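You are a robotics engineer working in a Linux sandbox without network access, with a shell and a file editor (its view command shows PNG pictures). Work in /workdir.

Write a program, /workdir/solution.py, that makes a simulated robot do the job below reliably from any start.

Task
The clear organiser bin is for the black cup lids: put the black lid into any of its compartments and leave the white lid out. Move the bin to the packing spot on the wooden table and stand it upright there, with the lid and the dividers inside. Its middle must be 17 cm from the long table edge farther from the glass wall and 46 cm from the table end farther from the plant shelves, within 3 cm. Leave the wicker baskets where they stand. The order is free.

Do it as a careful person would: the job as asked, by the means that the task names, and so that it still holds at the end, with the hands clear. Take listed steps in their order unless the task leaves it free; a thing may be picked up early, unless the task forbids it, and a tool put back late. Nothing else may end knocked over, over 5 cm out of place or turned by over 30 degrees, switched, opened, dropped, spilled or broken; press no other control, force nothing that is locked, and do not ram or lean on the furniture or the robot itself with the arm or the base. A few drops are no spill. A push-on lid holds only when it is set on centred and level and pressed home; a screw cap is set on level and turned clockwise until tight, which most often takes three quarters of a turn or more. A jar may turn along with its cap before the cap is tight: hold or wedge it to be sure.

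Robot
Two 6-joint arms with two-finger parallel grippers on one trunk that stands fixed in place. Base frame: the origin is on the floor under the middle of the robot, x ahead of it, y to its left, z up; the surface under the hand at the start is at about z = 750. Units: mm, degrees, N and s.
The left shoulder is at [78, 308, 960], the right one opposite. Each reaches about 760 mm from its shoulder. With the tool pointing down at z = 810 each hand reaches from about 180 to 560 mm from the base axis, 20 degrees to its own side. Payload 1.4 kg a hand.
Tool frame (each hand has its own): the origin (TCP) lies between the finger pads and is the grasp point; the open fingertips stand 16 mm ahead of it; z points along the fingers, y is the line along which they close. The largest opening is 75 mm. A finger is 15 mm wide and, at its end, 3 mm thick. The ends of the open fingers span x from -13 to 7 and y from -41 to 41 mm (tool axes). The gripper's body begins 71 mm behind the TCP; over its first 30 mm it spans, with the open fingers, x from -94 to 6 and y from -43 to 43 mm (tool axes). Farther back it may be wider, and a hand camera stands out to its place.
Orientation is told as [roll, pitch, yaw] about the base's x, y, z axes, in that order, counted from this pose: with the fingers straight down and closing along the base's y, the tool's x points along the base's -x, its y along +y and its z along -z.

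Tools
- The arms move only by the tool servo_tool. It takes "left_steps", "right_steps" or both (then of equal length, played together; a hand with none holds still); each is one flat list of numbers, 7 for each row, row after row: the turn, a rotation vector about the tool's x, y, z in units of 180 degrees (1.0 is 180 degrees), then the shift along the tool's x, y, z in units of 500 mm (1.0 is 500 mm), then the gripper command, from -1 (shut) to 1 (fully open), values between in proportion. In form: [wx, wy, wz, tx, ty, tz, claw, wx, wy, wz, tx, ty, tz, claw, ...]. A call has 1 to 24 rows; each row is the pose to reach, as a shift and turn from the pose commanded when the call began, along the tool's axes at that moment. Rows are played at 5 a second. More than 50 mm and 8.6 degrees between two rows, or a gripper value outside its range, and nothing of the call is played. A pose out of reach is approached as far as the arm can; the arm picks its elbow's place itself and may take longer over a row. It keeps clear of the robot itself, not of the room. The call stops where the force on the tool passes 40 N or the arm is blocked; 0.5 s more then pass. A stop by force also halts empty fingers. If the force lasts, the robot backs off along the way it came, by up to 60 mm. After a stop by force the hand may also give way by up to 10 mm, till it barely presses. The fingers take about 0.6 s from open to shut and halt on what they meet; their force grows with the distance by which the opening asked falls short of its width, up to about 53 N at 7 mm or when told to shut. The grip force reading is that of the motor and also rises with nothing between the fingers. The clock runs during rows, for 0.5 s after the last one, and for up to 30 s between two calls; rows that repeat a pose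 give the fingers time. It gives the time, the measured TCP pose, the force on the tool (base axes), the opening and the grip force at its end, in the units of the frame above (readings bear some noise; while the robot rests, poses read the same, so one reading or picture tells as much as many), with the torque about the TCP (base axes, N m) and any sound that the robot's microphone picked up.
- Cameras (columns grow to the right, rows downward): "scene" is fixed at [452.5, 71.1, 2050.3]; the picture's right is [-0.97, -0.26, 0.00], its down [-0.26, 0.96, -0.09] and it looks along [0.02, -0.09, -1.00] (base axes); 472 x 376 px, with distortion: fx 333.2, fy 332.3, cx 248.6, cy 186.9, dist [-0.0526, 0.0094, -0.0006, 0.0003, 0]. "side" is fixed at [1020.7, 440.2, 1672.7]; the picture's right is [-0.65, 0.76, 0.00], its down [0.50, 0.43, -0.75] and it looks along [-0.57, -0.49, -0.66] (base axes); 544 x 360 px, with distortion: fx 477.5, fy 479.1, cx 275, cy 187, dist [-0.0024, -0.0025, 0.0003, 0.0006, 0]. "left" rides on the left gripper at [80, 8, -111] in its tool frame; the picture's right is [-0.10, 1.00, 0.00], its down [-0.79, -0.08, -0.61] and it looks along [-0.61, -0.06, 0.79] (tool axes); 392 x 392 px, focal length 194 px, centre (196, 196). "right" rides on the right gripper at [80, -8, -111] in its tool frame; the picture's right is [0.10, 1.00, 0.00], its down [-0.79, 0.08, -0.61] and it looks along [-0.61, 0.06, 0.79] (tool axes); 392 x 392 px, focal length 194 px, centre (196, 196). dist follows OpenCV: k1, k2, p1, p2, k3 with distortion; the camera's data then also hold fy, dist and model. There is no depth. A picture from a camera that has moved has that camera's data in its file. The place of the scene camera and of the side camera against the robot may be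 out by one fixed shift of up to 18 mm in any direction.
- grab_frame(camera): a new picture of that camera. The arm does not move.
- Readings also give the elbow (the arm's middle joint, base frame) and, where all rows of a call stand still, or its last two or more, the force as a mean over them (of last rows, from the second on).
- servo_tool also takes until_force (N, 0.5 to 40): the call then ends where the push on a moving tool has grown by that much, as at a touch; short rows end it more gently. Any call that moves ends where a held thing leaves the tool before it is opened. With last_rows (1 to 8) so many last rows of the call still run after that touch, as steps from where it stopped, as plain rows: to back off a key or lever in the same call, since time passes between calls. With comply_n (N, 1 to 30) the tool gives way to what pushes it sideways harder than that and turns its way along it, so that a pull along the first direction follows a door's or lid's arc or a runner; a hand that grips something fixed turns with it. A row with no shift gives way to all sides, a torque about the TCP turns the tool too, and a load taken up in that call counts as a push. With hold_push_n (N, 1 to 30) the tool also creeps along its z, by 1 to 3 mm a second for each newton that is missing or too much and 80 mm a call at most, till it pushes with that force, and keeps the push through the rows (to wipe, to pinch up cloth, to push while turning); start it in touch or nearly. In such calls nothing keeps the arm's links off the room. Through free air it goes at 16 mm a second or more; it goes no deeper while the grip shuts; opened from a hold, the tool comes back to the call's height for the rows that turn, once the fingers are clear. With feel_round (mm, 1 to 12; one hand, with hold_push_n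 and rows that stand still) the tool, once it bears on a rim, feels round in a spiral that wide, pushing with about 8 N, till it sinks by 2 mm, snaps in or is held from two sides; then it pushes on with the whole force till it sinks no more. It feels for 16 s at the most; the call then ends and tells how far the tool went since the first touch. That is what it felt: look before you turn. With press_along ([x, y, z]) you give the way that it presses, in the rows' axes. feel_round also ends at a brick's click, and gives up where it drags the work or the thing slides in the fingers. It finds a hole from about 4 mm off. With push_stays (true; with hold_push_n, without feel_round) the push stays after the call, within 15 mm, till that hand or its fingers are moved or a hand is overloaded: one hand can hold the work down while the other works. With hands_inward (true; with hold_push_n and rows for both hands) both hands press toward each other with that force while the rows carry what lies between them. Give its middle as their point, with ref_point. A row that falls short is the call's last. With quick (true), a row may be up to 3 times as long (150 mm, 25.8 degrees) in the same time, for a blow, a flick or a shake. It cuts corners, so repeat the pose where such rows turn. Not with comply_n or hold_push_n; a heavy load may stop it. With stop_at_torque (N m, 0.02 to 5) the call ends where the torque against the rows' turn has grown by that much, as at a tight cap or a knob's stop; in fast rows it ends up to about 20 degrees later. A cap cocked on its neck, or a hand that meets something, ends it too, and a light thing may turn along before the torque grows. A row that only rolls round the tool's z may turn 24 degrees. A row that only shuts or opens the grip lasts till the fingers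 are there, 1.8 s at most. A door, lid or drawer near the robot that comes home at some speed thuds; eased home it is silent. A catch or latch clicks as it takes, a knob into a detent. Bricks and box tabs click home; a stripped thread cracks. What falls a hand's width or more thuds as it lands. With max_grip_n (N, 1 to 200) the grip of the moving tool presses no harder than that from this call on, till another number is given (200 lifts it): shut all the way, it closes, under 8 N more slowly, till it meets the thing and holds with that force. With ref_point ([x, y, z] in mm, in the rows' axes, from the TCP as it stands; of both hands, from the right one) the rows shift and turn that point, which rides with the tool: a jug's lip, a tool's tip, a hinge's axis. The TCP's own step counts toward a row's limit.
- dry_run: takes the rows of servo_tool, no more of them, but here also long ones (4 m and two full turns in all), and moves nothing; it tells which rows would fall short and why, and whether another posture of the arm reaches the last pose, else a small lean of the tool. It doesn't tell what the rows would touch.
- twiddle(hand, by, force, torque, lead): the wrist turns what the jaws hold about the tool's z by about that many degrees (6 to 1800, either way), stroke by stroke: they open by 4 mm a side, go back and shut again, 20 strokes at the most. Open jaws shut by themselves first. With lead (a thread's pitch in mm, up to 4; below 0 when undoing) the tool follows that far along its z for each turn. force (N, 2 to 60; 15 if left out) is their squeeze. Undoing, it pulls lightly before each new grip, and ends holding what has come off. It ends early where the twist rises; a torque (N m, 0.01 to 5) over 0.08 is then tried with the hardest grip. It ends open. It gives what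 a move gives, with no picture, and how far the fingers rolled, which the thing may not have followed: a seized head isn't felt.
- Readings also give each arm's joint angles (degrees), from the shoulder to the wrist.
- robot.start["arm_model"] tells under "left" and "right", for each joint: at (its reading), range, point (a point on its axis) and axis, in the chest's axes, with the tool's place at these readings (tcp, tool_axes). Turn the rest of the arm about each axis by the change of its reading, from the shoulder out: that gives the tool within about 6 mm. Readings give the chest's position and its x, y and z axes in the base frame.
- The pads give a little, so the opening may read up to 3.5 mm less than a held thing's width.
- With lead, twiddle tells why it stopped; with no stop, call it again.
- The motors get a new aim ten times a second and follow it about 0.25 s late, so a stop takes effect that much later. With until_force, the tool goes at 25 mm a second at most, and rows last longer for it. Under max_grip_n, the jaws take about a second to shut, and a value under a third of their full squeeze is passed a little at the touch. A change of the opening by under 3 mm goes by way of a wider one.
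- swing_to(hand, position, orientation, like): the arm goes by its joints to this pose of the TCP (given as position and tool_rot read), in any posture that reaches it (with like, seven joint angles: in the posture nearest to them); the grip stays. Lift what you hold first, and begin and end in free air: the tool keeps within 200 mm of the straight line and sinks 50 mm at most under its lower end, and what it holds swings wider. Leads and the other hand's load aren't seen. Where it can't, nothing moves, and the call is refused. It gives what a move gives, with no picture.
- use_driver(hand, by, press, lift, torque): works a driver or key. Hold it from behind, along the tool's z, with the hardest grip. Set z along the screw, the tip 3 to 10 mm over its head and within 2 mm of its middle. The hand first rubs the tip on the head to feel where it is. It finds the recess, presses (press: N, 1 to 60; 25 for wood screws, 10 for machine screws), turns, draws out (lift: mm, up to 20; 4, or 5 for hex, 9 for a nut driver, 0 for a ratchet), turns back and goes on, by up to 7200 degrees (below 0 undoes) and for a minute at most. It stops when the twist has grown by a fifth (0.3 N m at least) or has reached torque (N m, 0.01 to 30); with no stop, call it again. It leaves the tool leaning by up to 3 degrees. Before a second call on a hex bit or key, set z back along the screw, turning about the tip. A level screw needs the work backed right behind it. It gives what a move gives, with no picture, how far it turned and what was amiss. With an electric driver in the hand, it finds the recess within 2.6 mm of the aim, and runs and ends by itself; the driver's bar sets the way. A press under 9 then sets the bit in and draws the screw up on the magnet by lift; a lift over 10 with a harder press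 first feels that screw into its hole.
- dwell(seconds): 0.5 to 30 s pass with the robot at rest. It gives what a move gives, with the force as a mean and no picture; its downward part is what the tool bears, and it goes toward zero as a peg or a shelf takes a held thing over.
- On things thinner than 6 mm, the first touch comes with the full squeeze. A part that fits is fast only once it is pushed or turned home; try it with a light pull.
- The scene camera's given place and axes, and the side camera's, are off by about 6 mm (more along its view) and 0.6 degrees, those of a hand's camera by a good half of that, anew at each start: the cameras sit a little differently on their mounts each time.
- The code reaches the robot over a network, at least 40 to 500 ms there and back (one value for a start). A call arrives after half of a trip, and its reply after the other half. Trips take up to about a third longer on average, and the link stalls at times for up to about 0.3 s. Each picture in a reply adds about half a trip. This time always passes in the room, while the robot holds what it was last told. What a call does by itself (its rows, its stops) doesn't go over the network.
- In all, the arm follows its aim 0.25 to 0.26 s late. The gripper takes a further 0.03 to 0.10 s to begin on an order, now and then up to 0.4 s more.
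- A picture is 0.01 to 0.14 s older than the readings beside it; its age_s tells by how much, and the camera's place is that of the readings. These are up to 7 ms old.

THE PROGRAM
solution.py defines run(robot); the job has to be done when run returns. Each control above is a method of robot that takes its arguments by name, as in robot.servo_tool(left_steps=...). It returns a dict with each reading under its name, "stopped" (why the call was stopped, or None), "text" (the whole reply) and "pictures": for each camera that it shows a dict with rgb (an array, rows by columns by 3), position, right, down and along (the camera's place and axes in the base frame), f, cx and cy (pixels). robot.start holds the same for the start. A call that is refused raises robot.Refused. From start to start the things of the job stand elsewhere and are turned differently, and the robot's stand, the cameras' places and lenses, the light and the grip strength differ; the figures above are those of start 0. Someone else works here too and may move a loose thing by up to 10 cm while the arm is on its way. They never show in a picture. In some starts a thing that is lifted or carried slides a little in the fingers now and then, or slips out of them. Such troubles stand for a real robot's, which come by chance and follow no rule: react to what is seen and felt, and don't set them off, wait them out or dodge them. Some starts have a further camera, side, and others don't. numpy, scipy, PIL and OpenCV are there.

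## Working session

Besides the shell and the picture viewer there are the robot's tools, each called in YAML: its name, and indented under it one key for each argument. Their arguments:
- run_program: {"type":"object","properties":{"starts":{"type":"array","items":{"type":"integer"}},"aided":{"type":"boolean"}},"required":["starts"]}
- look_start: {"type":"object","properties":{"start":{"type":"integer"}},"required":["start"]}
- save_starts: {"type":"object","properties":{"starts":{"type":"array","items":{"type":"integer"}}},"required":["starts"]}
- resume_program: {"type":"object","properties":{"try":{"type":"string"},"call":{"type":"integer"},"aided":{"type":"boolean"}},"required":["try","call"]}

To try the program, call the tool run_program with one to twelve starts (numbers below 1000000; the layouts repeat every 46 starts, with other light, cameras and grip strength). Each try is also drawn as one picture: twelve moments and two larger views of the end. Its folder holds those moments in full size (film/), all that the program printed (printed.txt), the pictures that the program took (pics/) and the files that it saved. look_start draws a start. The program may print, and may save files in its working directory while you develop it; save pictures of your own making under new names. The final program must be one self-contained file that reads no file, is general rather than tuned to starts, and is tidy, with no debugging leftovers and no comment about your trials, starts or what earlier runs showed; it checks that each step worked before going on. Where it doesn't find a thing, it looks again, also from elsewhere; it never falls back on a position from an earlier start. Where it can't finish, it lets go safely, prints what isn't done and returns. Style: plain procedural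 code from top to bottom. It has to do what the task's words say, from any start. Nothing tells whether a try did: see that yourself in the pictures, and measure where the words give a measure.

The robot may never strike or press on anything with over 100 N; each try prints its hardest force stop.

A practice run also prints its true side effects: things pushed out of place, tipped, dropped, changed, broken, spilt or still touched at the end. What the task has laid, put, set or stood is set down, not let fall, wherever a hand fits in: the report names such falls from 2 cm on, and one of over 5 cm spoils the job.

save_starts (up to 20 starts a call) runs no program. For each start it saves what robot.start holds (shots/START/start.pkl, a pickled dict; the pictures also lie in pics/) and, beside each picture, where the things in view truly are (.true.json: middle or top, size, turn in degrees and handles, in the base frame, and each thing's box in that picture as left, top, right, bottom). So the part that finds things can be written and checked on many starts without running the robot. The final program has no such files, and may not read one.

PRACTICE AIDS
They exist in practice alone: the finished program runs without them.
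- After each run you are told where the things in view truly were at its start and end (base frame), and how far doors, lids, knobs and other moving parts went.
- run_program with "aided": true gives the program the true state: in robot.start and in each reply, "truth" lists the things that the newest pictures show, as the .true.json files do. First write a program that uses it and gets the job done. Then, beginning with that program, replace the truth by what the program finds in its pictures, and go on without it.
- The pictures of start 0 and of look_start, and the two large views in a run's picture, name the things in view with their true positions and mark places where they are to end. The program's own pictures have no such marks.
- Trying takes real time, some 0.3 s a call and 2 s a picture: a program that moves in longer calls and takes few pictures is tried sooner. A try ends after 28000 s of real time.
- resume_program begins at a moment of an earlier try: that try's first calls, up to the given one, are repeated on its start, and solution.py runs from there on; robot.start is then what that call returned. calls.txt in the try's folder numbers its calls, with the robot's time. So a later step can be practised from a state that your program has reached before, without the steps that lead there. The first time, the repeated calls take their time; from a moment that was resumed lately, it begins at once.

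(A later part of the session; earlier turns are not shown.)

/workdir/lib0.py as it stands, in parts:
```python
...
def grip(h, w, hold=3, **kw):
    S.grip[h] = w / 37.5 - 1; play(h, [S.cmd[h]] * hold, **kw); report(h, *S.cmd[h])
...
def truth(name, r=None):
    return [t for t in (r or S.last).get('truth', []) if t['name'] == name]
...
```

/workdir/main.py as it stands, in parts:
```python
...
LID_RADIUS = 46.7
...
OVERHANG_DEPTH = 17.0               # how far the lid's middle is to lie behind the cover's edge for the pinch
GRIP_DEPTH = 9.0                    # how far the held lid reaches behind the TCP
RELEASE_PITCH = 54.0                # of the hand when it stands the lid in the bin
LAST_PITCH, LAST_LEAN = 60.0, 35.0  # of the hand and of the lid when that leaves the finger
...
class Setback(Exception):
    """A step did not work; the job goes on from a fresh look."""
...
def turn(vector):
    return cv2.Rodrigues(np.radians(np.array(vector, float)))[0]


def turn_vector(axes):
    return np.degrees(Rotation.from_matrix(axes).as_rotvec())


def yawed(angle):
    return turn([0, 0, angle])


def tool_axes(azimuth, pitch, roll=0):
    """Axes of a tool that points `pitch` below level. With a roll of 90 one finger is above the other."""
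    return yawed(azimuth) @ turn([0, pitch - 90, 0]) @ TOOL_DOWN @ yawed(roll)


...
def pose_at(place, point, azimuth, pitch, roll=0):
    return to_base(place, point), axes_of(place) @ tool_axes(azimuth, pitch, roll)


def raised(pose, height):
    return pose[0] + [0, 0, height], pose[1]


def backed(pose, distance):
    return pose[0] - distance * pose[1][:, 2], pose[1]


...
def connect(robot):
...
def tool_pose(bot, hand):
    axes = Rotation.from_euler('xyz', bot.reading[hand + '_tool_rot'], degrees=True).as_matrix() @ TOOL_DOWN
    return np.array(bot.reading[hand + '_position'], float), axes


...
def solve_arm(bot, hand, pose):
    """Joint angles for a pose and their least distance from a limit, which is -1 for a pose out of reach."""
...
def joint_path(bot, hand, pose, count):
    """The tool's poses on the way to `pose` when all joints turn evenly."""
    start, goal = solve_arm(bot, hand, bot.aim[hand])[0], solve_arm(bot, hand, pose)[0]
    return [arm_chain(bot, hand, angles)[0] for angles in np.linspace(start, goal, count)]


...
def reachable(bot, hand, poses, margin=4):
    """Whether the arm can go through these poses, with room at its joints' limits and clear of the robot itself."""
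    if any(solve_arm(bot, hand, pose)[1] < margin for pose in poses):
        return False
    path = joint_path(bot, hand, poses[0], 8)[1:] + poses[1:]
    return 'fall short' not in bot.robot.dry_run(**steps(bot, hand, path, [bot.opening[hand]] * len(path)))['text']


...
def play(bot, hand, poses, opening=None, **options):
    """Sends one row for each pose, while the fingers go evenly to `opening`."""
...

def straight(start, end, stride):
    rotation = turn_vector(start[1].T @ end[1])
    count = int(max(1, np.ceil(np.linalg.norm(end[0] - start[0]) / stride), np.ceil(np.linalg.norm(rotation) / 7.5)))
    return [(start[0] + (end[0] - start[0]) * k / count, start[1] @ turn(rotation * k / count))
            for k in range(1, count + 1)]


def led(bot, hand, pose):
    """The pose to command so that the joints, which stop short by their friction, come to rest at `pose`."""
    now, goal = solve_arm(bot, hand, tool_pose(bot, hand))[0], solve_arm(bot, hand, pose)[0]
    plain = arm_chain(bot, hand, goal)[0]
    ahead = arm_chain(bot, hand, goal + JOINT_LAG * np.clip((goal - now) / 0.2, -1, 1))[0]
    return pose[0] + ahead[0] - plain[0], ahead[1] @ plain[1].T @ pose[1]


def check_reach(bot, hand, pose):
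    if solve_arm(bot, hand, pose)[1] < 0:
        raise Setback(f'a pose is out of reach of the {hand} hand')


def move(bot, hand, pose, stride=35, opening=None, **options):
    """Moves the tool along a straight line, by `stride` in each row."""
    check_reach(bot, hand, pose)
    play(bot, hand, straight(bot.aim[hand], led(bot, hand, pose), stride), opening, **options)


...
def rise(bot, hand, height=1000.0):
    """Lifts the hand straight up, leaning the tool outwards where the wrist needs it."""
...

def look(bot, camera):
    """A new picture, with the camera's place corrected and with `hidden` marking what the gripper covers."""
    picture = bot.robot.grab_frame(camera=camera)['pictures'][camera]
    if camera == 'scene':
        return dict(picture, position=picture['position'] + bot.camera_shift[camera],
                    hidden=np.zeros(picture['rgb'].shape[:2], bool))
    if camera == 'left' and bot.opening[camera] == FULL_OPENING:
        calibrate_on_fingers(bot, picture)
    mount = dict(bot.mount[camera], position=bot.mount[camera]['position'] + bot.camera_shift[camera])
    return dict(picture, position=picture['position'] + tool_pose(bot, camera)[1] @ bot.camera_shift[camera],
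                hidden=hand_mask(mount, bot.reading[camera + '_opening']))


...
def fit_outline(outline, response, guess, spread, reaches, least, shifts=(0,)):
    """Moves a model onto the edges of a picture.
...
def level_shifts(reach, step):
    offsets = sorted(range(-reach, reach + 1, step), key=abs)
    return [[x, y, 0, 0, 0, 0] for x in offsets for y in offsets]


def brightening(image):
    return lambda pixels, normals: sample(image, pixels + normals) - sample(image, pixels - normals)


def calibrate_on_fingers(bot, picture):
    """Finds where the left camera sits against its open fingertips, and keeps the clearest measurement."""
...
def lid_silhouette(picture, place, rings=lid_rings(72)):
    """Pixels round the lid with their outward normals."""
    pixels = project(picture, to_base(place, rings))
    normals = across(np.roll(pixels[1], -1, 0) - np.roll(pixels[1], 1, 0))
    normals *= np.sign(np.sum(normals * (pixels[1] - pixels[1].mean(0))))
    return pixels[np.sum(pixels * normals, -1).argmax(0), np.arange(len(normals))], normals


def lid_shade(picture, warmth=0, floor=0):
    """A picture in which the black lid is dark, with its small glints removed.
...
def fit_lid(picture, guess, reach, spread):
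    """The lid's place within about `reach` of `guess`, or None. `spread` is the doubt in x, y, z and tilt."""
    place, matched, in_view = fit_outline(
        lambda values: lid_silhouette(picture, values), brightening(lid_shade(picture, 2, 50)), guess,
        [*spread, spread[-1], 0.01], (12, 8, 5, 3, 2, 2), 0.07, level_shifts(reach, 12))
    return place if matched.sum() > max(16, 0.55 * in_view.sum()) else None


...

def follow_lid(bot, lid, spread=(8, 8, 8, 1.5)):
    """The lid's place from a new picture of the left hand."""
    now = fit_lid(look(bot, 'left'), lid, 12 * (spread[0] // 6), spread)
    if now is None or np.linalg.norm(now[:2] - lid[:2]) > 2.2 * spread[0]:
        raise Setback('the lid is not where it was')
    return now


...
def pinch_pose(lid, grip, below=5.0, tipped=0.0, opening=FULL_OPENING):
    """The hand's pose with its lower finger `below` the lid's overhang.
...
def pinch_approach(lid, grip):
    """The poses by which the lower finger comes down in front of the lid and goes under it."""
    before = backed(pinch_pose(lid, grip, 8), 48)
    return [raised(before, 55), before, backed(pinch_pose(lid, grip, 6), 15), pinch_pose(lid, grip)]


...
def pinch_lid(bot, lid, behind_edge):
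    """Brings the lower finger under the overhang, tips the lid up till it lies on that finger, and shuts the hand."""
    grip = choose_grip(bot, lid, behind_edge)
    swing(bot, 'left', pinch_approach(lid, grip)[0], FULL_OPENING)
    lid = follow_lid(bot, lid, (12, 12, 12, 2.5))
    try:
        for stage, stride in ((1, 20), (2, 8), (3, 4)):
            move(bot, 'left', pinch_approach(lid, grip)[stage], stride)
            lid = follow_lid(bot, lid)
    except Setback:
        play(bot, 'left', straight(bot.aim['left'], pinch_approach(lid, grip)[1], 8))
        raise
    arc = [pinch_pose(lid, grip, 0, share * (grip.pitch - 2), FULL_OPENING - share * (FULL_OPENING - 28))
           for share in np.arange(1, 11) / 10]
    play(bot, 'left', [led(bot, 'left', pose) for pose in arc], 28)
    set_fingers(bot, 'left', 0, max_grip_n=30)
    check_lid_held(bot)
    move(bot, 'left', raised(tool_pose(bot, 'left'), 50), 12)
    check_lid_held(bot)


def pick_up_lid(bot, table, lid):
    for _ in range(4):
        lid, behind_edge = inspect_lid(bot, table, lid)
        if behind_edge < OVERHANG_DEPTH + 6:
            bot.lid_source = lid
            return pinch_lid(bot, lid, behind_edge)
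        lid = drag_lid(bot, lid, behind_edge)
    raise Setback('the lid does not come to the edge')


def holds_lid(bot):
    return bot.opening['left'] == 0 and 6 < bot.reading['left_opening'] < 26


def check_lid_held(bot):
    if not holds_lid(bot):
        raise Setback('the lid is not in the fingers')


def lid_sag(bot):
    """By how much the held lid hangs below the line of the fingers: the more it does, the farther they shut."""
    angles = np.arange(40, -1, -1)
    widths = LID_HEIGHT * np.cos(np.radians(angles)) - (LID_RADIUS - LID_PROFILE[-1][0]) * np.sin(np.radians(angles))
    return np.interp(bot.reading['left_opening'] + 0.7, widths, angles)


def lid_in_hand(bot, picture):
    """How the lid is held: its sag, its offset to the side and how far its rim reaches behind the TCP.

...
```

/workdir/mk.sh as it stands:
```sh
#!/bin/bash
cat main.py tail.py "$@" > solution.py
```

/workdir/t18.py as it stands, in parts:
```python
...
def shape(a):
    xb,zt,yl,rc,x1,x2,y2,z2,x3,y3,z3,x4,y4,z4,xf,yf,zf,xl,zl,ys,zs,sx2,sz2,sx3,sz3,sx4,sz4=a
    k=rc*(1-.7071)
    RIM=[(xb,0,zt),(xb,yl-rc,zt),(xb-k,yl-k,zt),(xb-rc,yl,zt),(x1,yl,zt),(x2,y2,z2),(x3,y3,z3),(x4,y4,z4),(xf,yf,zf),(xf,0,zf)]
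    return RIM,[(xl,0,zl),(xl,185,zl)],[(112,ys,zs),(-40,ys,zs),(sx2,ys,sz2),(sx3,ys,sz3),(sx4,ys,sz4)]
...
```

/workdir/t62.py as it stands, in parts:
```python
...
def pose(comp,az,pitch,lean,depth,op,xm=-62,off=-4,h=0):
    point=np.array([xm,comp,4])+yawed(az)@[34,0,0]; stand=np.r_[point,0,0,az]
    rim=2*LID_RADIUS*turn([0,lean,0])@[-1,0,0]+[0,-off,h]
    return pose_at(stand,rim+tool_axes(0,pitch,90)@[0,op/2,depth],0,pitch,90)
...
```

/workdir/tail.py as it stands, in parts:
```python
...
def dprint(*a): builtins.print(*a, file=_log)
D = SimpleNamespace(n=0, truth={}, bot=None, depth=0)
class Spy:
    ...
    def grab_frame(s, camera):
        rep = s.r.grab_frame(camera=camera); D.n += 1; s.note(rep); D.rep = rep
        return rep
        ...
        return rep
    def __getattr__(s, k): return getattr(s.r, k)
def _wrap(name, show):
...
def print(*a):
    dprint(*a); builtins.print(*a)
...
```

```bash
cd /workdir && cp main.py main_v4.py && python - <<'EOF'
s=open('main.py').read()
def rep(a,b,n=1):
    global s
    assert s.count(a)==n,(a,s.count(a)); s=s.replace(a,b)
rep('''def straight(start, end, stride):
    rotation = turn_vector(start[1].T @ end[1])
    count = int(max(1, np.ceil(np.linalg.norm(end[0] - start[0]) / stride), np.ceil(np.linalg.norm(rotation) / 7.5)))
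''','''def straight(start, end, stride, least=1):
    rotation = turn_vector(start[1].T @ end[1])
    count = int(np.ceil(max(1, least, np.linalg.norm(end[0] - start[0]) / stride, np.linalg.norm(rotation) / 7.5)))
''')
rep('''def check_reach(bot, hand, pose):
    if solve_arm(bot, hand, pose)[1] < 0:
        raise Setback(f'a pose is out of reach of the {hand} hand')


def move(bot, hand, pose, stride=35, opening=None, **options):
    """Moves the tool along a straight line, by `stride` in each row."""
    check_reach(bot, hand, pose)
    play(bot, hand, straight(bot.aim[hand], led(bot, hand, pose), stride), opening, **options)
''','''def bend_needed(bot, hand, pose):
    """How far the shoulder or the elbow has to turn for this pose. A stretched arm sways if that goes fast."""
    angles, margin = solve_arm(bot, hand, pose)
    if margin < 0:
        raise Setback(f'a pose is out of reach of the {hand} hand')
    return np.abs(angles - solve_arm(bot, hand, bot.aim[hand])[0])[:3].max()


def move(bot, hand, pose, stride=35, opening=None):
    """Moves the tool along a straight line, by `stride` in each row at most."""
    least = 4 * bend_needed(bot, hand, pose) / stride
    play(bot, hand, straight(bot.aim[hand], led(bot, hand, pose), stride, least), opening)
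''')
rep('''    check_reach(bot, hand, pose)
    poses = joint_path(bot, hand, pose, 2)
''','''    poses = joint_path(bot, hand, pose, 2 + int(bend_needed(bot, hand, pose) / 6))
''')
rep('''    picture = bot.robot.grab_frame(camera=camera)['pictures'][camera]
    if camera == 'scene':
        return dict(picture, position=picture['position'] + bot.camera_shift[camera],
                    hidden=np.zeros(picture['rgb'].shape[:2], bool))
''','''    if camera == 'scene':
        picture = bot.robot.grab_frame(camera=camera)['pictures'][camera]
        return dict(picture, position=picture['position'] + bot.camera_shift[camera],
                    hidden=np.zeros(picture['rgb'].shape[:2], bool))
    picture = steady_picture(bot, camera)
''')
rep('''def look(bot, camera):
''','''def steady_picture(bot, hand):
    """A picture of a hand's camera, taken again while the arm still sways."""
    for _ in range(5):
        before = tool_pose(bot, hand)[0]
        bot.reading = bot.robot.grab_frame(camera=hand)
        if np.linalg.norm(tool_pose(bot, hand)[0] - before) < 1.5:
            break
        bot.reading = bot.robot.dwell(seconds=0.7)
    return bot.reading['pictures'][hand]


def look(bot, camera):
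''')
rep('''    """The lid's place within about `reach` of `guess`, or None. `spread` is the doubt in x, y, z and tilt."""
    place, matched, in_view = fit_outline(
        lambda values: lid_silhouette(picture, values), brightening(lid_shade(picture, 2, 50)), guess,
        [*spread, spread[-1], 0.01], (12, 8, 5, 3, 2, 2), 0.07, level_shifts(reach, 12))
''','''    """The lid's place within about `reach` of `guess`, or None. `spread` is the doubt in x, y, z and tilt."""
    place, matched, in_view = fit_outline(
        lambda values: lid_silhouette(picture, values), brightening(lid_shade(picture, 2, 50)), guess,
        [*spread, spread[-1], 0.01], (12, 8, 5, 3, 2, 2) if reach else (6, 4, 3, 2, 2), 0.07, level_shifts(reach, 12))
''')
rep('''        for stage, stride in ((1, 20), (2, 8), (3, 4)):
            move(bot, 'left', pinch_approach(lid, grip)[stage], stride)
            lid = follow_lid(bot, lid)
''','''        for stage, stride, doubt in ((1, 20, 8), (2, 8, 4)):
            move(bot, 'left', pinch_approach(lid, grip)[stage], stride)
            lid = follow_lid(bot, lid, (doubt, doubt, doubt, 1.5))
        move(bot, 'left', pinch_pose(lid, grip), 4)
''')
rep('''def follow_lid(bot, lid, spread=(8, 8, 8, 1.5)):''','''def follow_lid(bot, lid, spread):''')
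rep('''    set_fingers(bot, 'left', 0, max_grip_n=30)
    check_lid_held(bot)
    move(bot, 'left', raised(tool_pose(bot, 'left'), 50), 12)
    check_lid_held(bot)
''','''    set_fingers(bot, 'left', 0, max_grip_n=30)
    check_lid_held(bot)
    deepen_grip(bot, grip)
    move(bot, 'left', raised(tool_pose(bot, 'left'), 30), 12)
    check_lid_held(bot)


def swivelled(pose, pivot, angle, count):
    """Poses that pitch the hand down by `angle` about a point given in the tool's axes."""
    turned = [pose[1] @ turn([-angle * k / count, 0, 0]) for k in range(1, count + 1)]
    return [(pose[0] + (pose[1] - axes) @ pivot, axes) for axes in turned]


def deepen_grip(bot, grip):
    """Stands the pinched lid up on its far edge, slides the loosened fingers down it, and lays it flatter again."""
    for pitch in (66, 60, 54, 48):
        upwards = swivelled(raised(tool_pose(bot, 'left'), 2), far_edge(bot, FIRST_DEPTH), pitch - grip.pitch, 8)
        deep = backed(upwards[-1], FIRST_DEPTH - GRIP_DEPTH - 2)
        if reachable(bot, 'left', upwards[1::2] + [deep], 2):
            break
    else:
        return
    play(bot, 'left', [led(bot, 'left', pose) for pose in upwards])
    set_fingers(bot, 'left', 24)
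    move(bot, 'left', deep, 4)
    set_fingers(bot, 'left', 0)
    check_lid_held(bot)
    play(bot, 'left', swivelled(raised(tool_pose(bot, 'left'), 4), far_edge(bot, GRIP_DEPTH), grip.pitch - pitch, 8))


def far_edge(bot, depth):
    """Where the held lid's far edge is in the tool's axes, with its rim `depth` behind the TCP."""
    return turn([lid_sag(bot), 0, 0]) @ [0, 0, 2 * LID_RADIUS] - [0, bot.reading['left_opening'] / 2, depth]
''')
rep('''GRIP_DEPTH = 9.0                    # how far the held lid reaches behind the TCP
''','''FIRST_DEPTH, GRIP_DEPTH = 9.0, 28.0  # how far the lid reaches behind the TCP when pinched and when carried
''')
rep("6 < bot.reading['left_opening'] < 26","1.2 < bot.reading['left_opening'] < 26")
rep("angles = np.arange(40, -1, -1)","angles = np.arange(60, -1, -1)")
open('main.py','w').write(s)
exec(s)
# sign checks
A=tool_axes(0,20,90); print(A.round(2))
print(swivelled((np.zeros(3),A),np.array([0,-9,84.]),40,1)[0], tool_axes(0,60,90).round(2))
print(A@turn([20,0,0])@[0,0,1.])
EOF
cat > x5.py <<'EOF'

def run(robot):
    bot = connect(Spy(robot)); calibrate_on_fingers(bot, robot.start['pictures']['left'])
    rise(bot, 'left'); t = D.truth['black']; yaw = t['yaw'] + 90
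    table = np.r_[np.array(t['centre']) * [1, 1, 0] + [0, 0, 750] - yawed(yaw) @ [340, 880, 0], 0, 0, yaw]
    ok = False
    for k in range(4):
        t = D.truth['black']
        try:
            pick_up_lid(bot, table, np.r_[t['centre'][:2], 853, 0, 0, yaw]); ok = True; break
        except Setback as s: dprint('setback', s); rise(bot, 'left')
    if not ok: return
    lid = bot.lid_source; look(bot, 'left')
    for az in (0, 15, 30, 45):
        base = pose_at(lid, [30, 40, 110], az, CARRY, 90)
        if reachable(bot, 'left', [base] + [(base[0] + yawed(yaw) @ [0, d, 0], base[1]) for d in (-60, 60)], 1): break
    last = bot.reading['left_opening']; seq = [last]
    try:
        for k in range(18):
            move(bot, 'left', (base[0] + yawed(yaw) @ [0, 60 * (-1) ** k, 10 * (k % 3)], base[1]), 30)
            o = bot.reading['left_opening']; seq.append(o)
            if abs(o - last) > 0.5: look(bot, 'left'); last = o
    except Setback as s: seq.append(-1)
    look(bot, 'left')
    print('SEQ', az, seq)
_sf = set_fingers
def set_fingers(bot, hand, *a, **k):
    r = _sf(bot, hand, *a, **k); look(bot, hand); return r
CARRY = 40
EOF
python - <<'EOF'
s=open('/workdir/tail.py').read()
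s=s.replace("    def __getattr__(s, k)","    def dwell(s, **kw):\n        rep = s.r.dwell(**kw); D.n += 1; dprint('%3d' % D.n, 'dwell', rep['left_position'], rep['right_position'])\n        return rep\n    def __getattr__(s, k)")
open('/workdir/tail.py','w').write(s)
EOF
./mk.sh x5.py
```

```text
[[-0.    0.34  0.94]
 [ 1.    0.    0.  ]
 [-0.    0.94 -0.34]]
(array([-6.15636258e+00, -3.43511953e-15, -5.74593841e+01]), array([[-2.09426937e-17, -3.42020143e-01,  9.39692621e-01],
       [ 1.00000000e+00,  4.69066938e-17,  3.93593894e-17],
       [-5.75395780e-17,  9.39692621e-01,  3.42020143e-01]])) [[-0.    0.87  0.5 ]
 [ 1.    0.    0.  ]
 [-0.    0.5  -0.87]]
[ 7.66044443e-01 -2.09426937e-17 -6.42787610e-01]
```

```bash
cd /workdir && sed -i 's/turn(\[-angle \* k \/ count, 0, 0\])/turn([angle * k \/ count, 0, 0])/' main.py && grep -n "k / count, 0, 0" main.py && ./mk.sh x5.py
```

```text
841:    turned = [pose[1] @ turn([angle * k / count, 0, 0]) for k in range(1, count + 1)]
```

run_program:
  starts: [9,12,14,2,8,13]
  aided: true

```text
start 9: the program crashed; ended at 6 s after 5 calls; force stops 0; side effects: none; picture: runs/027_start9/film.png
truly, at the start (base frame, mm): cup lid middle [212.0, 594.0, 863.0], turned -45.0 degrees; clear organiser bin middle [587.0, 8.0, 838.0], turned -45.0 degrees; wooden table top [403.0, 544.0, 750.0], turned -45.0 degrees; short divider middle [544.0, 49.0, 818.0], turned 45.0 degrees; long divider middle [584.0, 4.0, 818.0], turned -45.0 degrees; short divider middle [629.0, -36.0, 818.0], turned 45.0 degrees; large basket lid middle [212.0, 707.0, 849.0], turned -45.0 degrees
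truly, at the end (base frame, mm): cup lid middle [212.0, 594.0, 863.0], turned -45.0 degrees; clear organiser bin middle [587.0, 8.0, 838.0], turned -45.0 degrees; wooden table top [403.0, 544.0, 750.0], turned -45.0 degrees; large basket lid middle [212.0, 707.0, 849.0], turned -45.0 degrees; cup lid middle [28.0, 566.0, 759.0], turned -45.0 degrees; large lidded basket middle [212.0, 707.0, 797.0], turned -45.0 degrees; short divider middle [629.0, -36.0, 818.0], turned 45.0 degrees; long divider middle [584.0, 4.0, 818.0], turned -45.0 degrees; short divider middle [544.0, 49.0, 818.0], turned 45.0 degrees
Traceback (most recent call last):
  File "solution.py", line 1104, in run
    pick_up_lid(bot, table, np.r_[t['centre'][:2], 853, 0, 0, yaw]); ok = True; break
    ~~~~~~~~~~~^^^^^^^^^^^^^^^^^^^^^^^^^^^^^^^^^^^^^^^^^^^^^^^^^^^^
  File "solution.py", line 869, in pick_up_lid
    lid, behind_edge = inspect_lid(bot, table, lid)
                       ~~~~~~~~~~~^^^^^^^^^^^^^^^^^
  File "solution.py", line 731, in inspect_lid
    picture = look(bot, 'left')
  File "solution.py", line 1080, in g
    r = f(*a, **k); show(r, a); return r
  File "solution.py", line 339, in look
    picture = steady_picture(bot, camera)
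  File "solution.py", line 327, in steady_picture
    if np.linalg.norm(tool_pose(bot, hand)[0] - before) < 1.5:
                      ~~~~~~~~~^^^^^^^^^^^
  File "solution.py", line 135, in tool_pose
    axes = Rotation.from_euler('xyz', bot.reading[hand + '_tool_rot'], degrees=True).as_matrix() @ TOOL_DOWN
                                      ~~~~~~~~~~~^^^^^^^^^^^^^^^^^^^^
KeyError: 'left_tool_rot'

start 12: the program crashed; ended at 5 s after 5 calls; force stops 0; side effects: none; picture: runs/027_start12/film.png
truly, at the start (base frame, mm): cup lid middle [520.0, 220.0, 863.0], turned -90.0 degrees; clear organiser bin middle [595.0, -125.0, 838.0], turned -90.0 degrees; wooden table top [620.0, 50.0, 750.0], turned -90.0 degrees; large basket lid middle [600.0, 300.0, 849.0], turned -90.0 degrees; large lidded basket middle [600.0, 300.0, 797.0], turned -90.0 degrees; short divider middle [593.0, -185.0, 818.0], turned 0.0 degrees; long divider middle [590.0, -125.0, 818.0], turned -90.0 degrees; cup lid middle [370.0, 566.0, 759.0], turned -90.0 degrees; short divider middle [593.0, -65.0, 818.0], turned 0.0 degrees
truly, at the end (base frame, mm): cup lid middle [520.0, 220.0, 863.0], turned -90.0 degrees; clear organiser bin middle [595.0, -125.0, 838.0], turned -90.0 degrees; wooden table top [620.0, 50.0, 750.0], turned -90.0 degrees; large basket lid middle [600.0, 300.0, 849.0], turned -90.0 degrees; short divider middle [593.0, -185.0, 818.0], turned 0.0 degrees; long divider middle [590.0, -125.0, 818.0], turned -90.0 degrees; large lidded basket middle [600.0, 300.0, 797.0], turned -90.0 degrees; short divider middle [593.0, -65.0, 818.0], turned 0.0 degrees
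Traceback (most recent call last):
  File "solution.py", line 1104, in run
    pick_up_lid(bot, table, np.r_[t['centre'][:2], 853, 0, 0, yaw]); ok = True; break
    ~~~~~~~~~~~^^^^^^^^^^^^^^^^^^^^^^^^^^^^^^^^^^^^^^^^^^^^^^^^^^^^
  File "solution.py", line 869, in pick_up_lid
    lid, behind_edge = inspect_lid(bot, table, lid)
                       ~~~~~~~~~~~^^^^^^^^^^^^^^^^^
  File "solution.py", line 731, in inspect_lid
    picture = look(bot, 'left')
  File "solution.py", line 1080, in g
    r = f(*a, **k); show(r, a); return r
  File "solution.py", line 339, in look
    picture = steady_picture(bot, camera)
  File "solution.py", line 327, in steady_picture
    if np.linalg.norm(tool_pose(bot, hand)[0] - before) < 1.5:
                      ~~~~~~~~~^^^^^^^^^^^
  File "solution.py", line 135, in tool_pose
    axes = Rotation.from_euler('xyz', bot.reading[hand + '_tool_rot'], degrees=True).as_matrix() @ TOOL_DOWN
                                      ~~~~~~~~~~~^^^^^^^^^^^^^^^^^^^^
KeyError: 'left_tool_rot'

start 14: the program crashed; ended at 6 s after 5 calls; force stops 0; side effects: none; picture: runs/027_start14/film.png
truly, at the start (base frame, mm): cup lid middle [570.0, 170.0, 863.0], turned -90.0 degrees; clear organiser bin middle [608.0, -270.0, 838.0], turned -90.0 degrees; wooden table top [670.0, 0.0, 750.0], turned -90.0 degrees; long divider middle [603.0, -270.0, 818.0], turned -90.0 degrees; short divider middle [606.0, -330.0, 818.0], turned 0.0 degrees; short divider middle [606.0, -210.0, 818.0], turned 0.0 degrees; cup lid middle [420.0, 513.0, 759.0], turned -90.0 degrees; large basket lid middle [650.0, 250.0, 849.0], turned -90.0 degrees; large lidded basket middle [650.0, 250.0, 797.0], turned -90.0 degrees
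truly, at the end (base frame, mm): cup lid middle [570.0, 170.0, 863.0], turned -90.0 degrees; clear organiser bin middle [608.0, -270.0, 838.0], turned -90.0 degrees; wooden table top [670.0, 0.0, 750.0], turned -90.0 degrees; long divider middle [603.0, -270.0, 818.0], turned -90.0 degrees; large basket lid middle [650.0, 250.0, 849.0], turned -90.0 degrees; short divider middle [606.0, -330.0, 818.0], turned 0.0 degrees; short divider middle [606.0, -210.0, 818.0], turned 0.0 degrees; large lidded basket middle [650.0, 250.0, 797.0], turned -90.0 degrees; cup lid middle [420.0, 513.0, 759.0], turned -90.0 degrees
Traceback (most recent call last):
  File "solution.py", line 1104, in run
    pick_up_lid(bot, table, np.r_[t['centre'][:2], 853, 0, 0, yaw]); ok = True; break
    ~~~~~~~~~~~^^^^^^^^^^^^^^^^^^^^^^^^^^^^^^^^^^^^^^^^^^^^^^^^^^^^
  File "solution.py", line 869, in pick_up_lid
    lid, behind_edge = inspect_lid(bot, table, lid)
                       ~~~~~~~~~~~^^^^^^^^^^^^^^^^^
  File "solution.py", line 731, in inspect_lid
    picture = look(bot, 'left')
  File "solution.py", line 1080, in g
    r = f(*a, **k); show(r, a); return r
  File "solution.py", line 339, in look
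    picture = steady_picture(bot, camera)
  File "solution.py", line 327, in steady_picture
    if np.linalg.norm(tool_pose(bot, hand)[0] - before) < 1.5:
                      ~~~~~~~~~^^^^^^^^^^^
  File "solution.py", line 135, in tool_pose
    axes = Rotation.from_euler('xyz', bot.reading[hand + '_tool_rot'], degrees=True).as_matrix() @ TOOL_DOWN
                                      ~~~~~~~~~~~^^^^^^^^^^^^^^^^^^^^
KeyError: 'left_tool_rot'

start 2: the program crashed; ended at 6 s after 5 calls; force stops 0; side effects: none; picture: runs/027_start2/film.png
truly, at the start (base frame, mm): cup lid middle [570.0, 220.0, 863.0], turned -90.0 degrees; clear organiser bin middle [620.0, -140.0, 838.0], turned -90.0 degrees; wooden table top [670.0, 50.0, 750.0], turned -90.0 degrees; cup lid middle [469.0, 470.0, 759.0], turned -90.0 degrees; large basket lid middle [650.0, 300.0, 849.0], turned -90.0 degrees; short divider middle [618.0, -200.0, 818.0], turned 0.0 degrees; large lidded basket middle [650.0, 300.0, 797.0], turned -90.0 degrees; long divider middle [615.0, -140.0, 818.0], turned -90.0 degrees; short divider middle [618.0, -80.0, 818.0], turned 0.0 degrees
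truly, at the end (base frame, mm): cup lid middle [570.0, 220.0, 863.0], turned -90.0 degrees; clear organiser bin middle [620.0, -140.0, 838.0], turned -90.0 degrees; wooden table top [670.0, 50.0, 750.0], turned -90.0 degrees; large basket lid middle [650.0, 300.0, 849.0], turned -90.0 degrees; short divider middle [618.0, -200.0, 818.0], turned 0.0 degrees; large lidded basket middle [650.0, 300.0, 797.0], turned -90.0 degrees; long divider middle [615.0, -140.0, 818.0], turned -90.0 degrees; short divider middle [618.0, -80.0, 818.0], turned 0.0 degrees; cup lid middle [469.0, 470.0, 759.0], turned -90.0 degrees
Traceback (most recent call last):
  File "solution.py", line 1104, in run
    pick_up_lid(bot, table, np.r_[t['centre'][:2], 853, 0, 0, yaw]); ok = True; break
    ~~~~~~~~~~~^^^^^^^^^^^^^^^^^^^^^^^^^^^^^^^^^^^^^^^^^^^^^^^^^^^^
  File "solution.py", line 869, in pick_up_lid
    lid, behind_edge = inspect_lid(bot, table, lid)
                       ~~~~~~~~~~~^^^^^^^^^^^^^^^^^
  File "solution.py", line 731, in inspect_lid
    picture = look(bot, 'left')
  File "solution.py", line 1080, in g
    r = f(*a, **k); show(r, a); return r
  File "solution.py", line 339, in look
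    picture = steady_picture(bot, camera)
  File "solution.py", line 327, in steady_picture
    if np.linalg.norm(tool_pose(bot, hand)[0] - before) < 1.5:
                      ~~~~~~~~~^^^^^^^^^^^
  File "solution.py", line 135, in tool_pose
    axes = Rotation.from_euler('xyz', bot.reading[hand + '_tool_rot'], degrees=True).as_matrix() @ TOOL_DOWN
                                      ~~~~~~~~~~~^^^^^^^^^^^^^^^^^^^^
KeyError: 'left_tool_rot'

start 8: the program crashed; ended at 6 s after 5 calls; force stops 0; side effects: none; picture: runs/027_start8/film.png
truly, at the start (base frame, mm): cup lid middle [620.0, 220.0, 863.0], turned -90.0 degrees; clear organiser bin middle [642.0, -361.0, 838.0], turned -90.0 degrees; wooden table top [720.0, 50.0, 750.0], turned -90.0 degrees; cup lid middle [470.0, 328.0, 759.0], turned -90.0 degrees; short divider middle [640.0, -301.0, 818.0], turned 0.0 degrees; long divider middle [637.0, -361.0, 818.0], turned -90.0 degrees; short divider middle [640.0, -421.0, 818.0], turned 0.0 degrees; large basket lid middle [700.0, 300.0, 849.0], turned -90.0 degrees; large lidded basket middle [700.0, 300.0, 797.0], turned -90.0 degrees
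truly, at the end (base frame, mm): cup lid middle [620.0, 220.0, 863.0], turned -90.0 degrees; clear organiser bin middle [642.0, -361.0, 838.0], turned -90.0 degrees; wooden table top [720.0, 50.0, 750.0], turned -90.0 degrees; large basket lid middle [700.0, 300.0, 849.0], turned -90.0 degrees; short divider middle [640.0, -301.0, 818.0], turned 0.0 degrees; long divider middle [637.0, -361.0, 818.0], turned -90.0 degrees; cup lid middle [470.0, 328.0, 759.0], turned -90.0 degrees; large lidded basket middle [700.0, 300.0, 797.0], turned -90.0 degrees; short divider middle [640.0, -421.0, 818.0], turned 0.0 degrees
Traceback (most recent call last):
  File "solution.py", line 1104, in run
    pick_up_lid(bot, table, np.r_[t['centre'][:2], 853, 0, 0, yaw]); ok = True; break
    ~~~~~~~~~~~^^^^^^^^^^^^^^^^^^^^^^^^^^^^^^^^^^^^^^^^^^^^^^^^^^^^
  File "solution.py", line 869, in pick_up_lid
    lid, behind_edge = inspect_lid(bot, table, lid)
                       ~~~~~~~~~~~^^^^^^^^^^^^^^^^^
  File "solution.py", line 731, in inspect_lid
    picture = look(bot, 'left')
  File "solution.py", line 1080, in g
    r = f(*a, **k); show(r, a); return r
  File "solution.py", line 339, in look
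    picture = steady_picture(bot, camera)
  File "solution.py", line 327, in steady_picture
    if np.linalg.norm(tool_pose(bot, hand)[0] - before) < 1.5:
                      ~~~~~~~~~^^^^^^^^^^^
  File "solution.py", line 135, in tool_pose
    axes = Rotation.from_euler('xyz', bot.reading[hand + '_tool_rot'], degrees=True).as_matrix() @ TOOL_DOWN
                                      ~~~~~~~~~~~^^^^^^^^^^^^^^^^^^^^
KeyError: 'left_tool_rot'

start 13: the program crashed; ended at 7 s after 5 calls; force stops 0; side effects: none; picture: runs/027_start13/film.png
truly, at the start (base frame, mm): cup lid middle [620.0, 270.0, 863.0], turned -90.0 degrees; clear organiser bin middle [538.0, -100.0, 838.0], turned -90.0 degrees; short divider middle [536.0, -160.0, 818.0], turned 0.0 degrees; long divider middle [533.0, -100.0, 818.0], turned -90.0 degrees; cup lid middle [434.0, 520.0, 759.0], turned -90.0 degrees; short divider middle [536.0, -40.0, 818.0], turned 0.0 degrees; large basket lid middle [700.0, 350.0, 849.0], turned -90.0 degrees; large lidded basket middle [700.0, 350.0, 797.0], turned -90.0 degrees
truly, at the end (base frame, mm): cup lid middle [620.0, 270.0, 863.0], turned -90.0 degrees; clear organiser bin middle [538.0, -100.0, 838.0], turned -90.0 degrees; wooden table top [720.0, 100.0, 750.0], turned -90.0 degrees; short divider middle [536.0, -160.0, 818.0], turned 0.0 degrees; large basket lid middle [700.0, 350.0, 849.0], turned -90.0 degrees; long divider middle [533.0, -100.0, 818.0], turned -90.0 degrees; large lidded basket middle [700.0, 350.0, 797.0], turned -90.0 degrees; short divider middle [536.0, -40.0, 818.0], turned 0.0 degrees; cup lid middle [434.0, 520.0, 759.0], turned -90.0 degrees
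Traceback (most recent call last):
  File "solution.py", line 1104, in run
    pick_up_lid(bot, table, np.r_[t['centre'][:2], 853, 0, 0, yaw]); ok = True; break
    ~~~~~~~~~~~^^^^^^^^^^^^^^^^^^^^^^^^^^^^^^^^^^^^^^^^^^^^^^^^^^^^
  File "solution.py", line 869, in pick_up_lid
    lid, behind_edge = inspect_lid(bot, table, lid)
                       ~~~~~~~~~~~^^^^^^^^^^^^^^^^^
  File "solution.py", line 731, in inspect_lid
    picture = look(bot, 'left')
  File "solution.py", line 1080, in g
    r = f(*a, **k); show(r, a); return r
  File "solution.py", line 339, in look
    picture = steady_picture(bot, camera)
  File "solution.py", line 327, in steady_picture
    if np.linalg.norm(tool_pose(bot, hand)[0] - before) < 1.5:
                      ~~~~~~~~~^^^^^^^^^^^
  File "solution.py", line 135, in tool_pose
    axes = Rotation.from_euler('xyz', bot.reading[hand + '_tool_rot'], degrees=True).as_matrix() @ TOOL_DOWN
                                      ~~~~~~~~~~~^^^^^^^^^^^^^^^^^^^^
KeyError: 'left_tool_rot'
```

```bash
cd /workdir && python - <<'EOF'
s=open('main.py').read()
a=s.index("    for _ in range(5):\n        before = tool_pose"); b=s.index("def look(bot, camera)")
s=s[:a]+'''    for _ in range(5):
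        position, axes = tool_pose(bot, hand)
        picture = bot.robot.grab_frame(camera=hand)['pictures'][hand]
        if np.linalg.norm(picture['position'] - position - axes @ bot.mount[hand]['position']) < 1.5:
            break
        bot.reading = bot.robot.dwell(seconds=0.7)
    return picture


'''+s[b:]
open('main.py','w').write(s)
EOF
./mk.sh x5.py
```

```text
(no output)
```

run_program:
  starts: [12,14,9]
  aided: true

```text
start 12: the program ran to its end; ended at 106 s after 92 calls; force stops 0; side effects: black lid is still touched; picture: runs/028_start12/film.png
truly, at the start (base frame, mm): cup lid middle [520.0, 220.0, 863.0], turned -90.0 degrees; clear organiser bin middle [595.0, -125.0, 838.0], turned -90.0 degrees; wooden table top [620.0, 50.0, 750.0], turned -90.0 degrees; large basket lid middle [600.0, 300.0, 849.0], turned -90.0 degrees; large lidded basket middle [600.0, 300.0, 797.0], turned -90.0 degrees; short divider middle [593.0, -185.0, 818.0], turned 0.0 degrees; long divider middle [590.0, -125.0, 818.0], turned -90.0 degrees; cup lid middle [370.0, 566.0, 759.0], turned -90.0 degrees; short divider middle [593.0, -65.0, 818.0], turned 0.0 degrees
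truly, at the end (base frame, mm): cup lid middle [519.0, 187.0, 964.0], turned -82.0 degrees; clear organiser bin middle [595.0, -125.0, 838.0], turned -90.0 degrees; wooden table top [620.0, 50.0, 750.0], turned -90.0 degrees; large basket lid middle [601.0, 300.0, 849.0], turned -90.0 degrees; large lidded basket middle [600.0, 300.0, 797.0], turned -90.0 degrees; short divider middle [593.0, -185.0, 818.0], turned 0.0 degrees; long divider middle [590.0, -125.0, 818.0], turned -90.0 degrees; short divider middle [593.0, -65.0, 818.0], turned 0.0 degrees
SEQ 0 [13.6, 13.6, 13.6, 13.6, 13.6, 13.6, 13.6, 13.6, 13.6, 13.6, 13.6, 13.6, 13.6, 13.6, 13.6, 13.6, 13.6, 13.6, 13.6]

start 14: the program ran to its end; ended at 99 s after 74 calls; force stops 0; side effects: black lid is still touched; picture: runs/028_start14/film.png
truly, at the start (base frame, mm): cup lid middle [570.0, 170.0, 863.0], turned -90.0 degrees; clear organiser bin middle [608.0, -270.0, 838.0], turned -90.0 degrees; wooden table top [670.0, 0.0, 750.0], turned -90.0 degrees; long divider middle [603.0, -270.0, 818.0], turned -90.0 degrees; short divider middle [606.0, -330.0, 818.0], turned 0.0 degrees; short divider middle [606.0, -210.0, 818.0], turned 0.0 degrees; cup lid middle [420.0, 513.0, 759.0], turned -90.0 degrees; large basket lid middle [650.0, 250.0, 849.0], turned -90.0 degrees; large lidded basket middle [650.0, 250.0, 797.0], turned -90.0 degrees
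truly, at the end (base frame, mm): cup lid middle [602.0, 173.0, 953.0], turned -82.0 degrees; clear organiser bin middle [608.0, -270.0, 838.0], turned -90.0 degrees; wooden table top [670.0, 0.0, 750.0], turned -90.0 degrees; large basket lid middle [650.0, 250.0, 849.0], turned -90.0 degrees; large lidded basket middle [650.0, 250.0, 797.0], turned -90.0 degrees; long divider middle [603.0, -270.0, 818.0], turned -90.0 degrees; short divider middle [606.0, -330.0, 818.0], turned 0.0 degrees; short divider middle [606.0, -210.0, 818.0], turned 0.0 degrees; cup lid middle [420.0, 513.0, 759.0], turned -90.0 degrees
SEQ 0 [13.6, 13.6, 13.6, 13.5, 13.5, 13.5, 13.5, 13.5, 13.5, 13.5, 13.5, 13.5, 13.5, 13.5, 13.5, 13.5, 13.5, 13.5, 13.5]

start 9: the program ran to its end; ended at 85 s after 63 calls; force stops 0; side effects: black lid is still touched; picture: runs/028_start9/film.png
truly, at the start (base frame, mm): cup lid middle [212.0, 594.0, 863.0], turned -45.0 degrees; clear organiser bin middle [587.0, 8.0, 838.0], turned -45.0 degrees; wooden table top [403.0, 544.0, 750.0], turned -45.0 degrees; short divider middle [544.0, 49.0, 818.0], turned 45.0 degrees; long divider middle [584.0, 4.0, 818.0], turned -45.0 degrees; short divider middle [629.0, -36.0, 818.0], turned 45.0 degrees; large basket lid middle [212.0, 707.0, 849.0], turned -45.0 degrees
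truly, at the end (base frame, mm): cup lid middle [251.0, 591.0, 962.0], turned -65.0 degrees; clear organiser bin middle [587.0, 8.0, 838.0], turned -45.0 degrees; wooden table top [403.0, 544.0, 750.0], turned -45.0 degrees; large basket lid middle [212.0, 708.0, 849.0], turned -45.0 degrees; large lidded basket middle [212.0, 707.0, 797.0], turned -45.0 degrees; cup lid middle [28.0, 566.0, 759.0], turned -45.0 degrees; short divider middle [629.0, -36.0, 818.0], turned 45.0 degrees; long divider middle [584.0, 4.0, 818.0], turned -45.0 degrees; short divider middle [544.0, 49.0, 818.0], turned 45.0 degrees
SEQ 0 [15.1, 14.8, 14.8, 14.8, 14.8, 14.8, 14.8, 14.8, 14.8, 14.8, 14.8, 14.8, 14.2, 14.2, 14.2, 14.2, 14.5, 14.5, 14.5]
```

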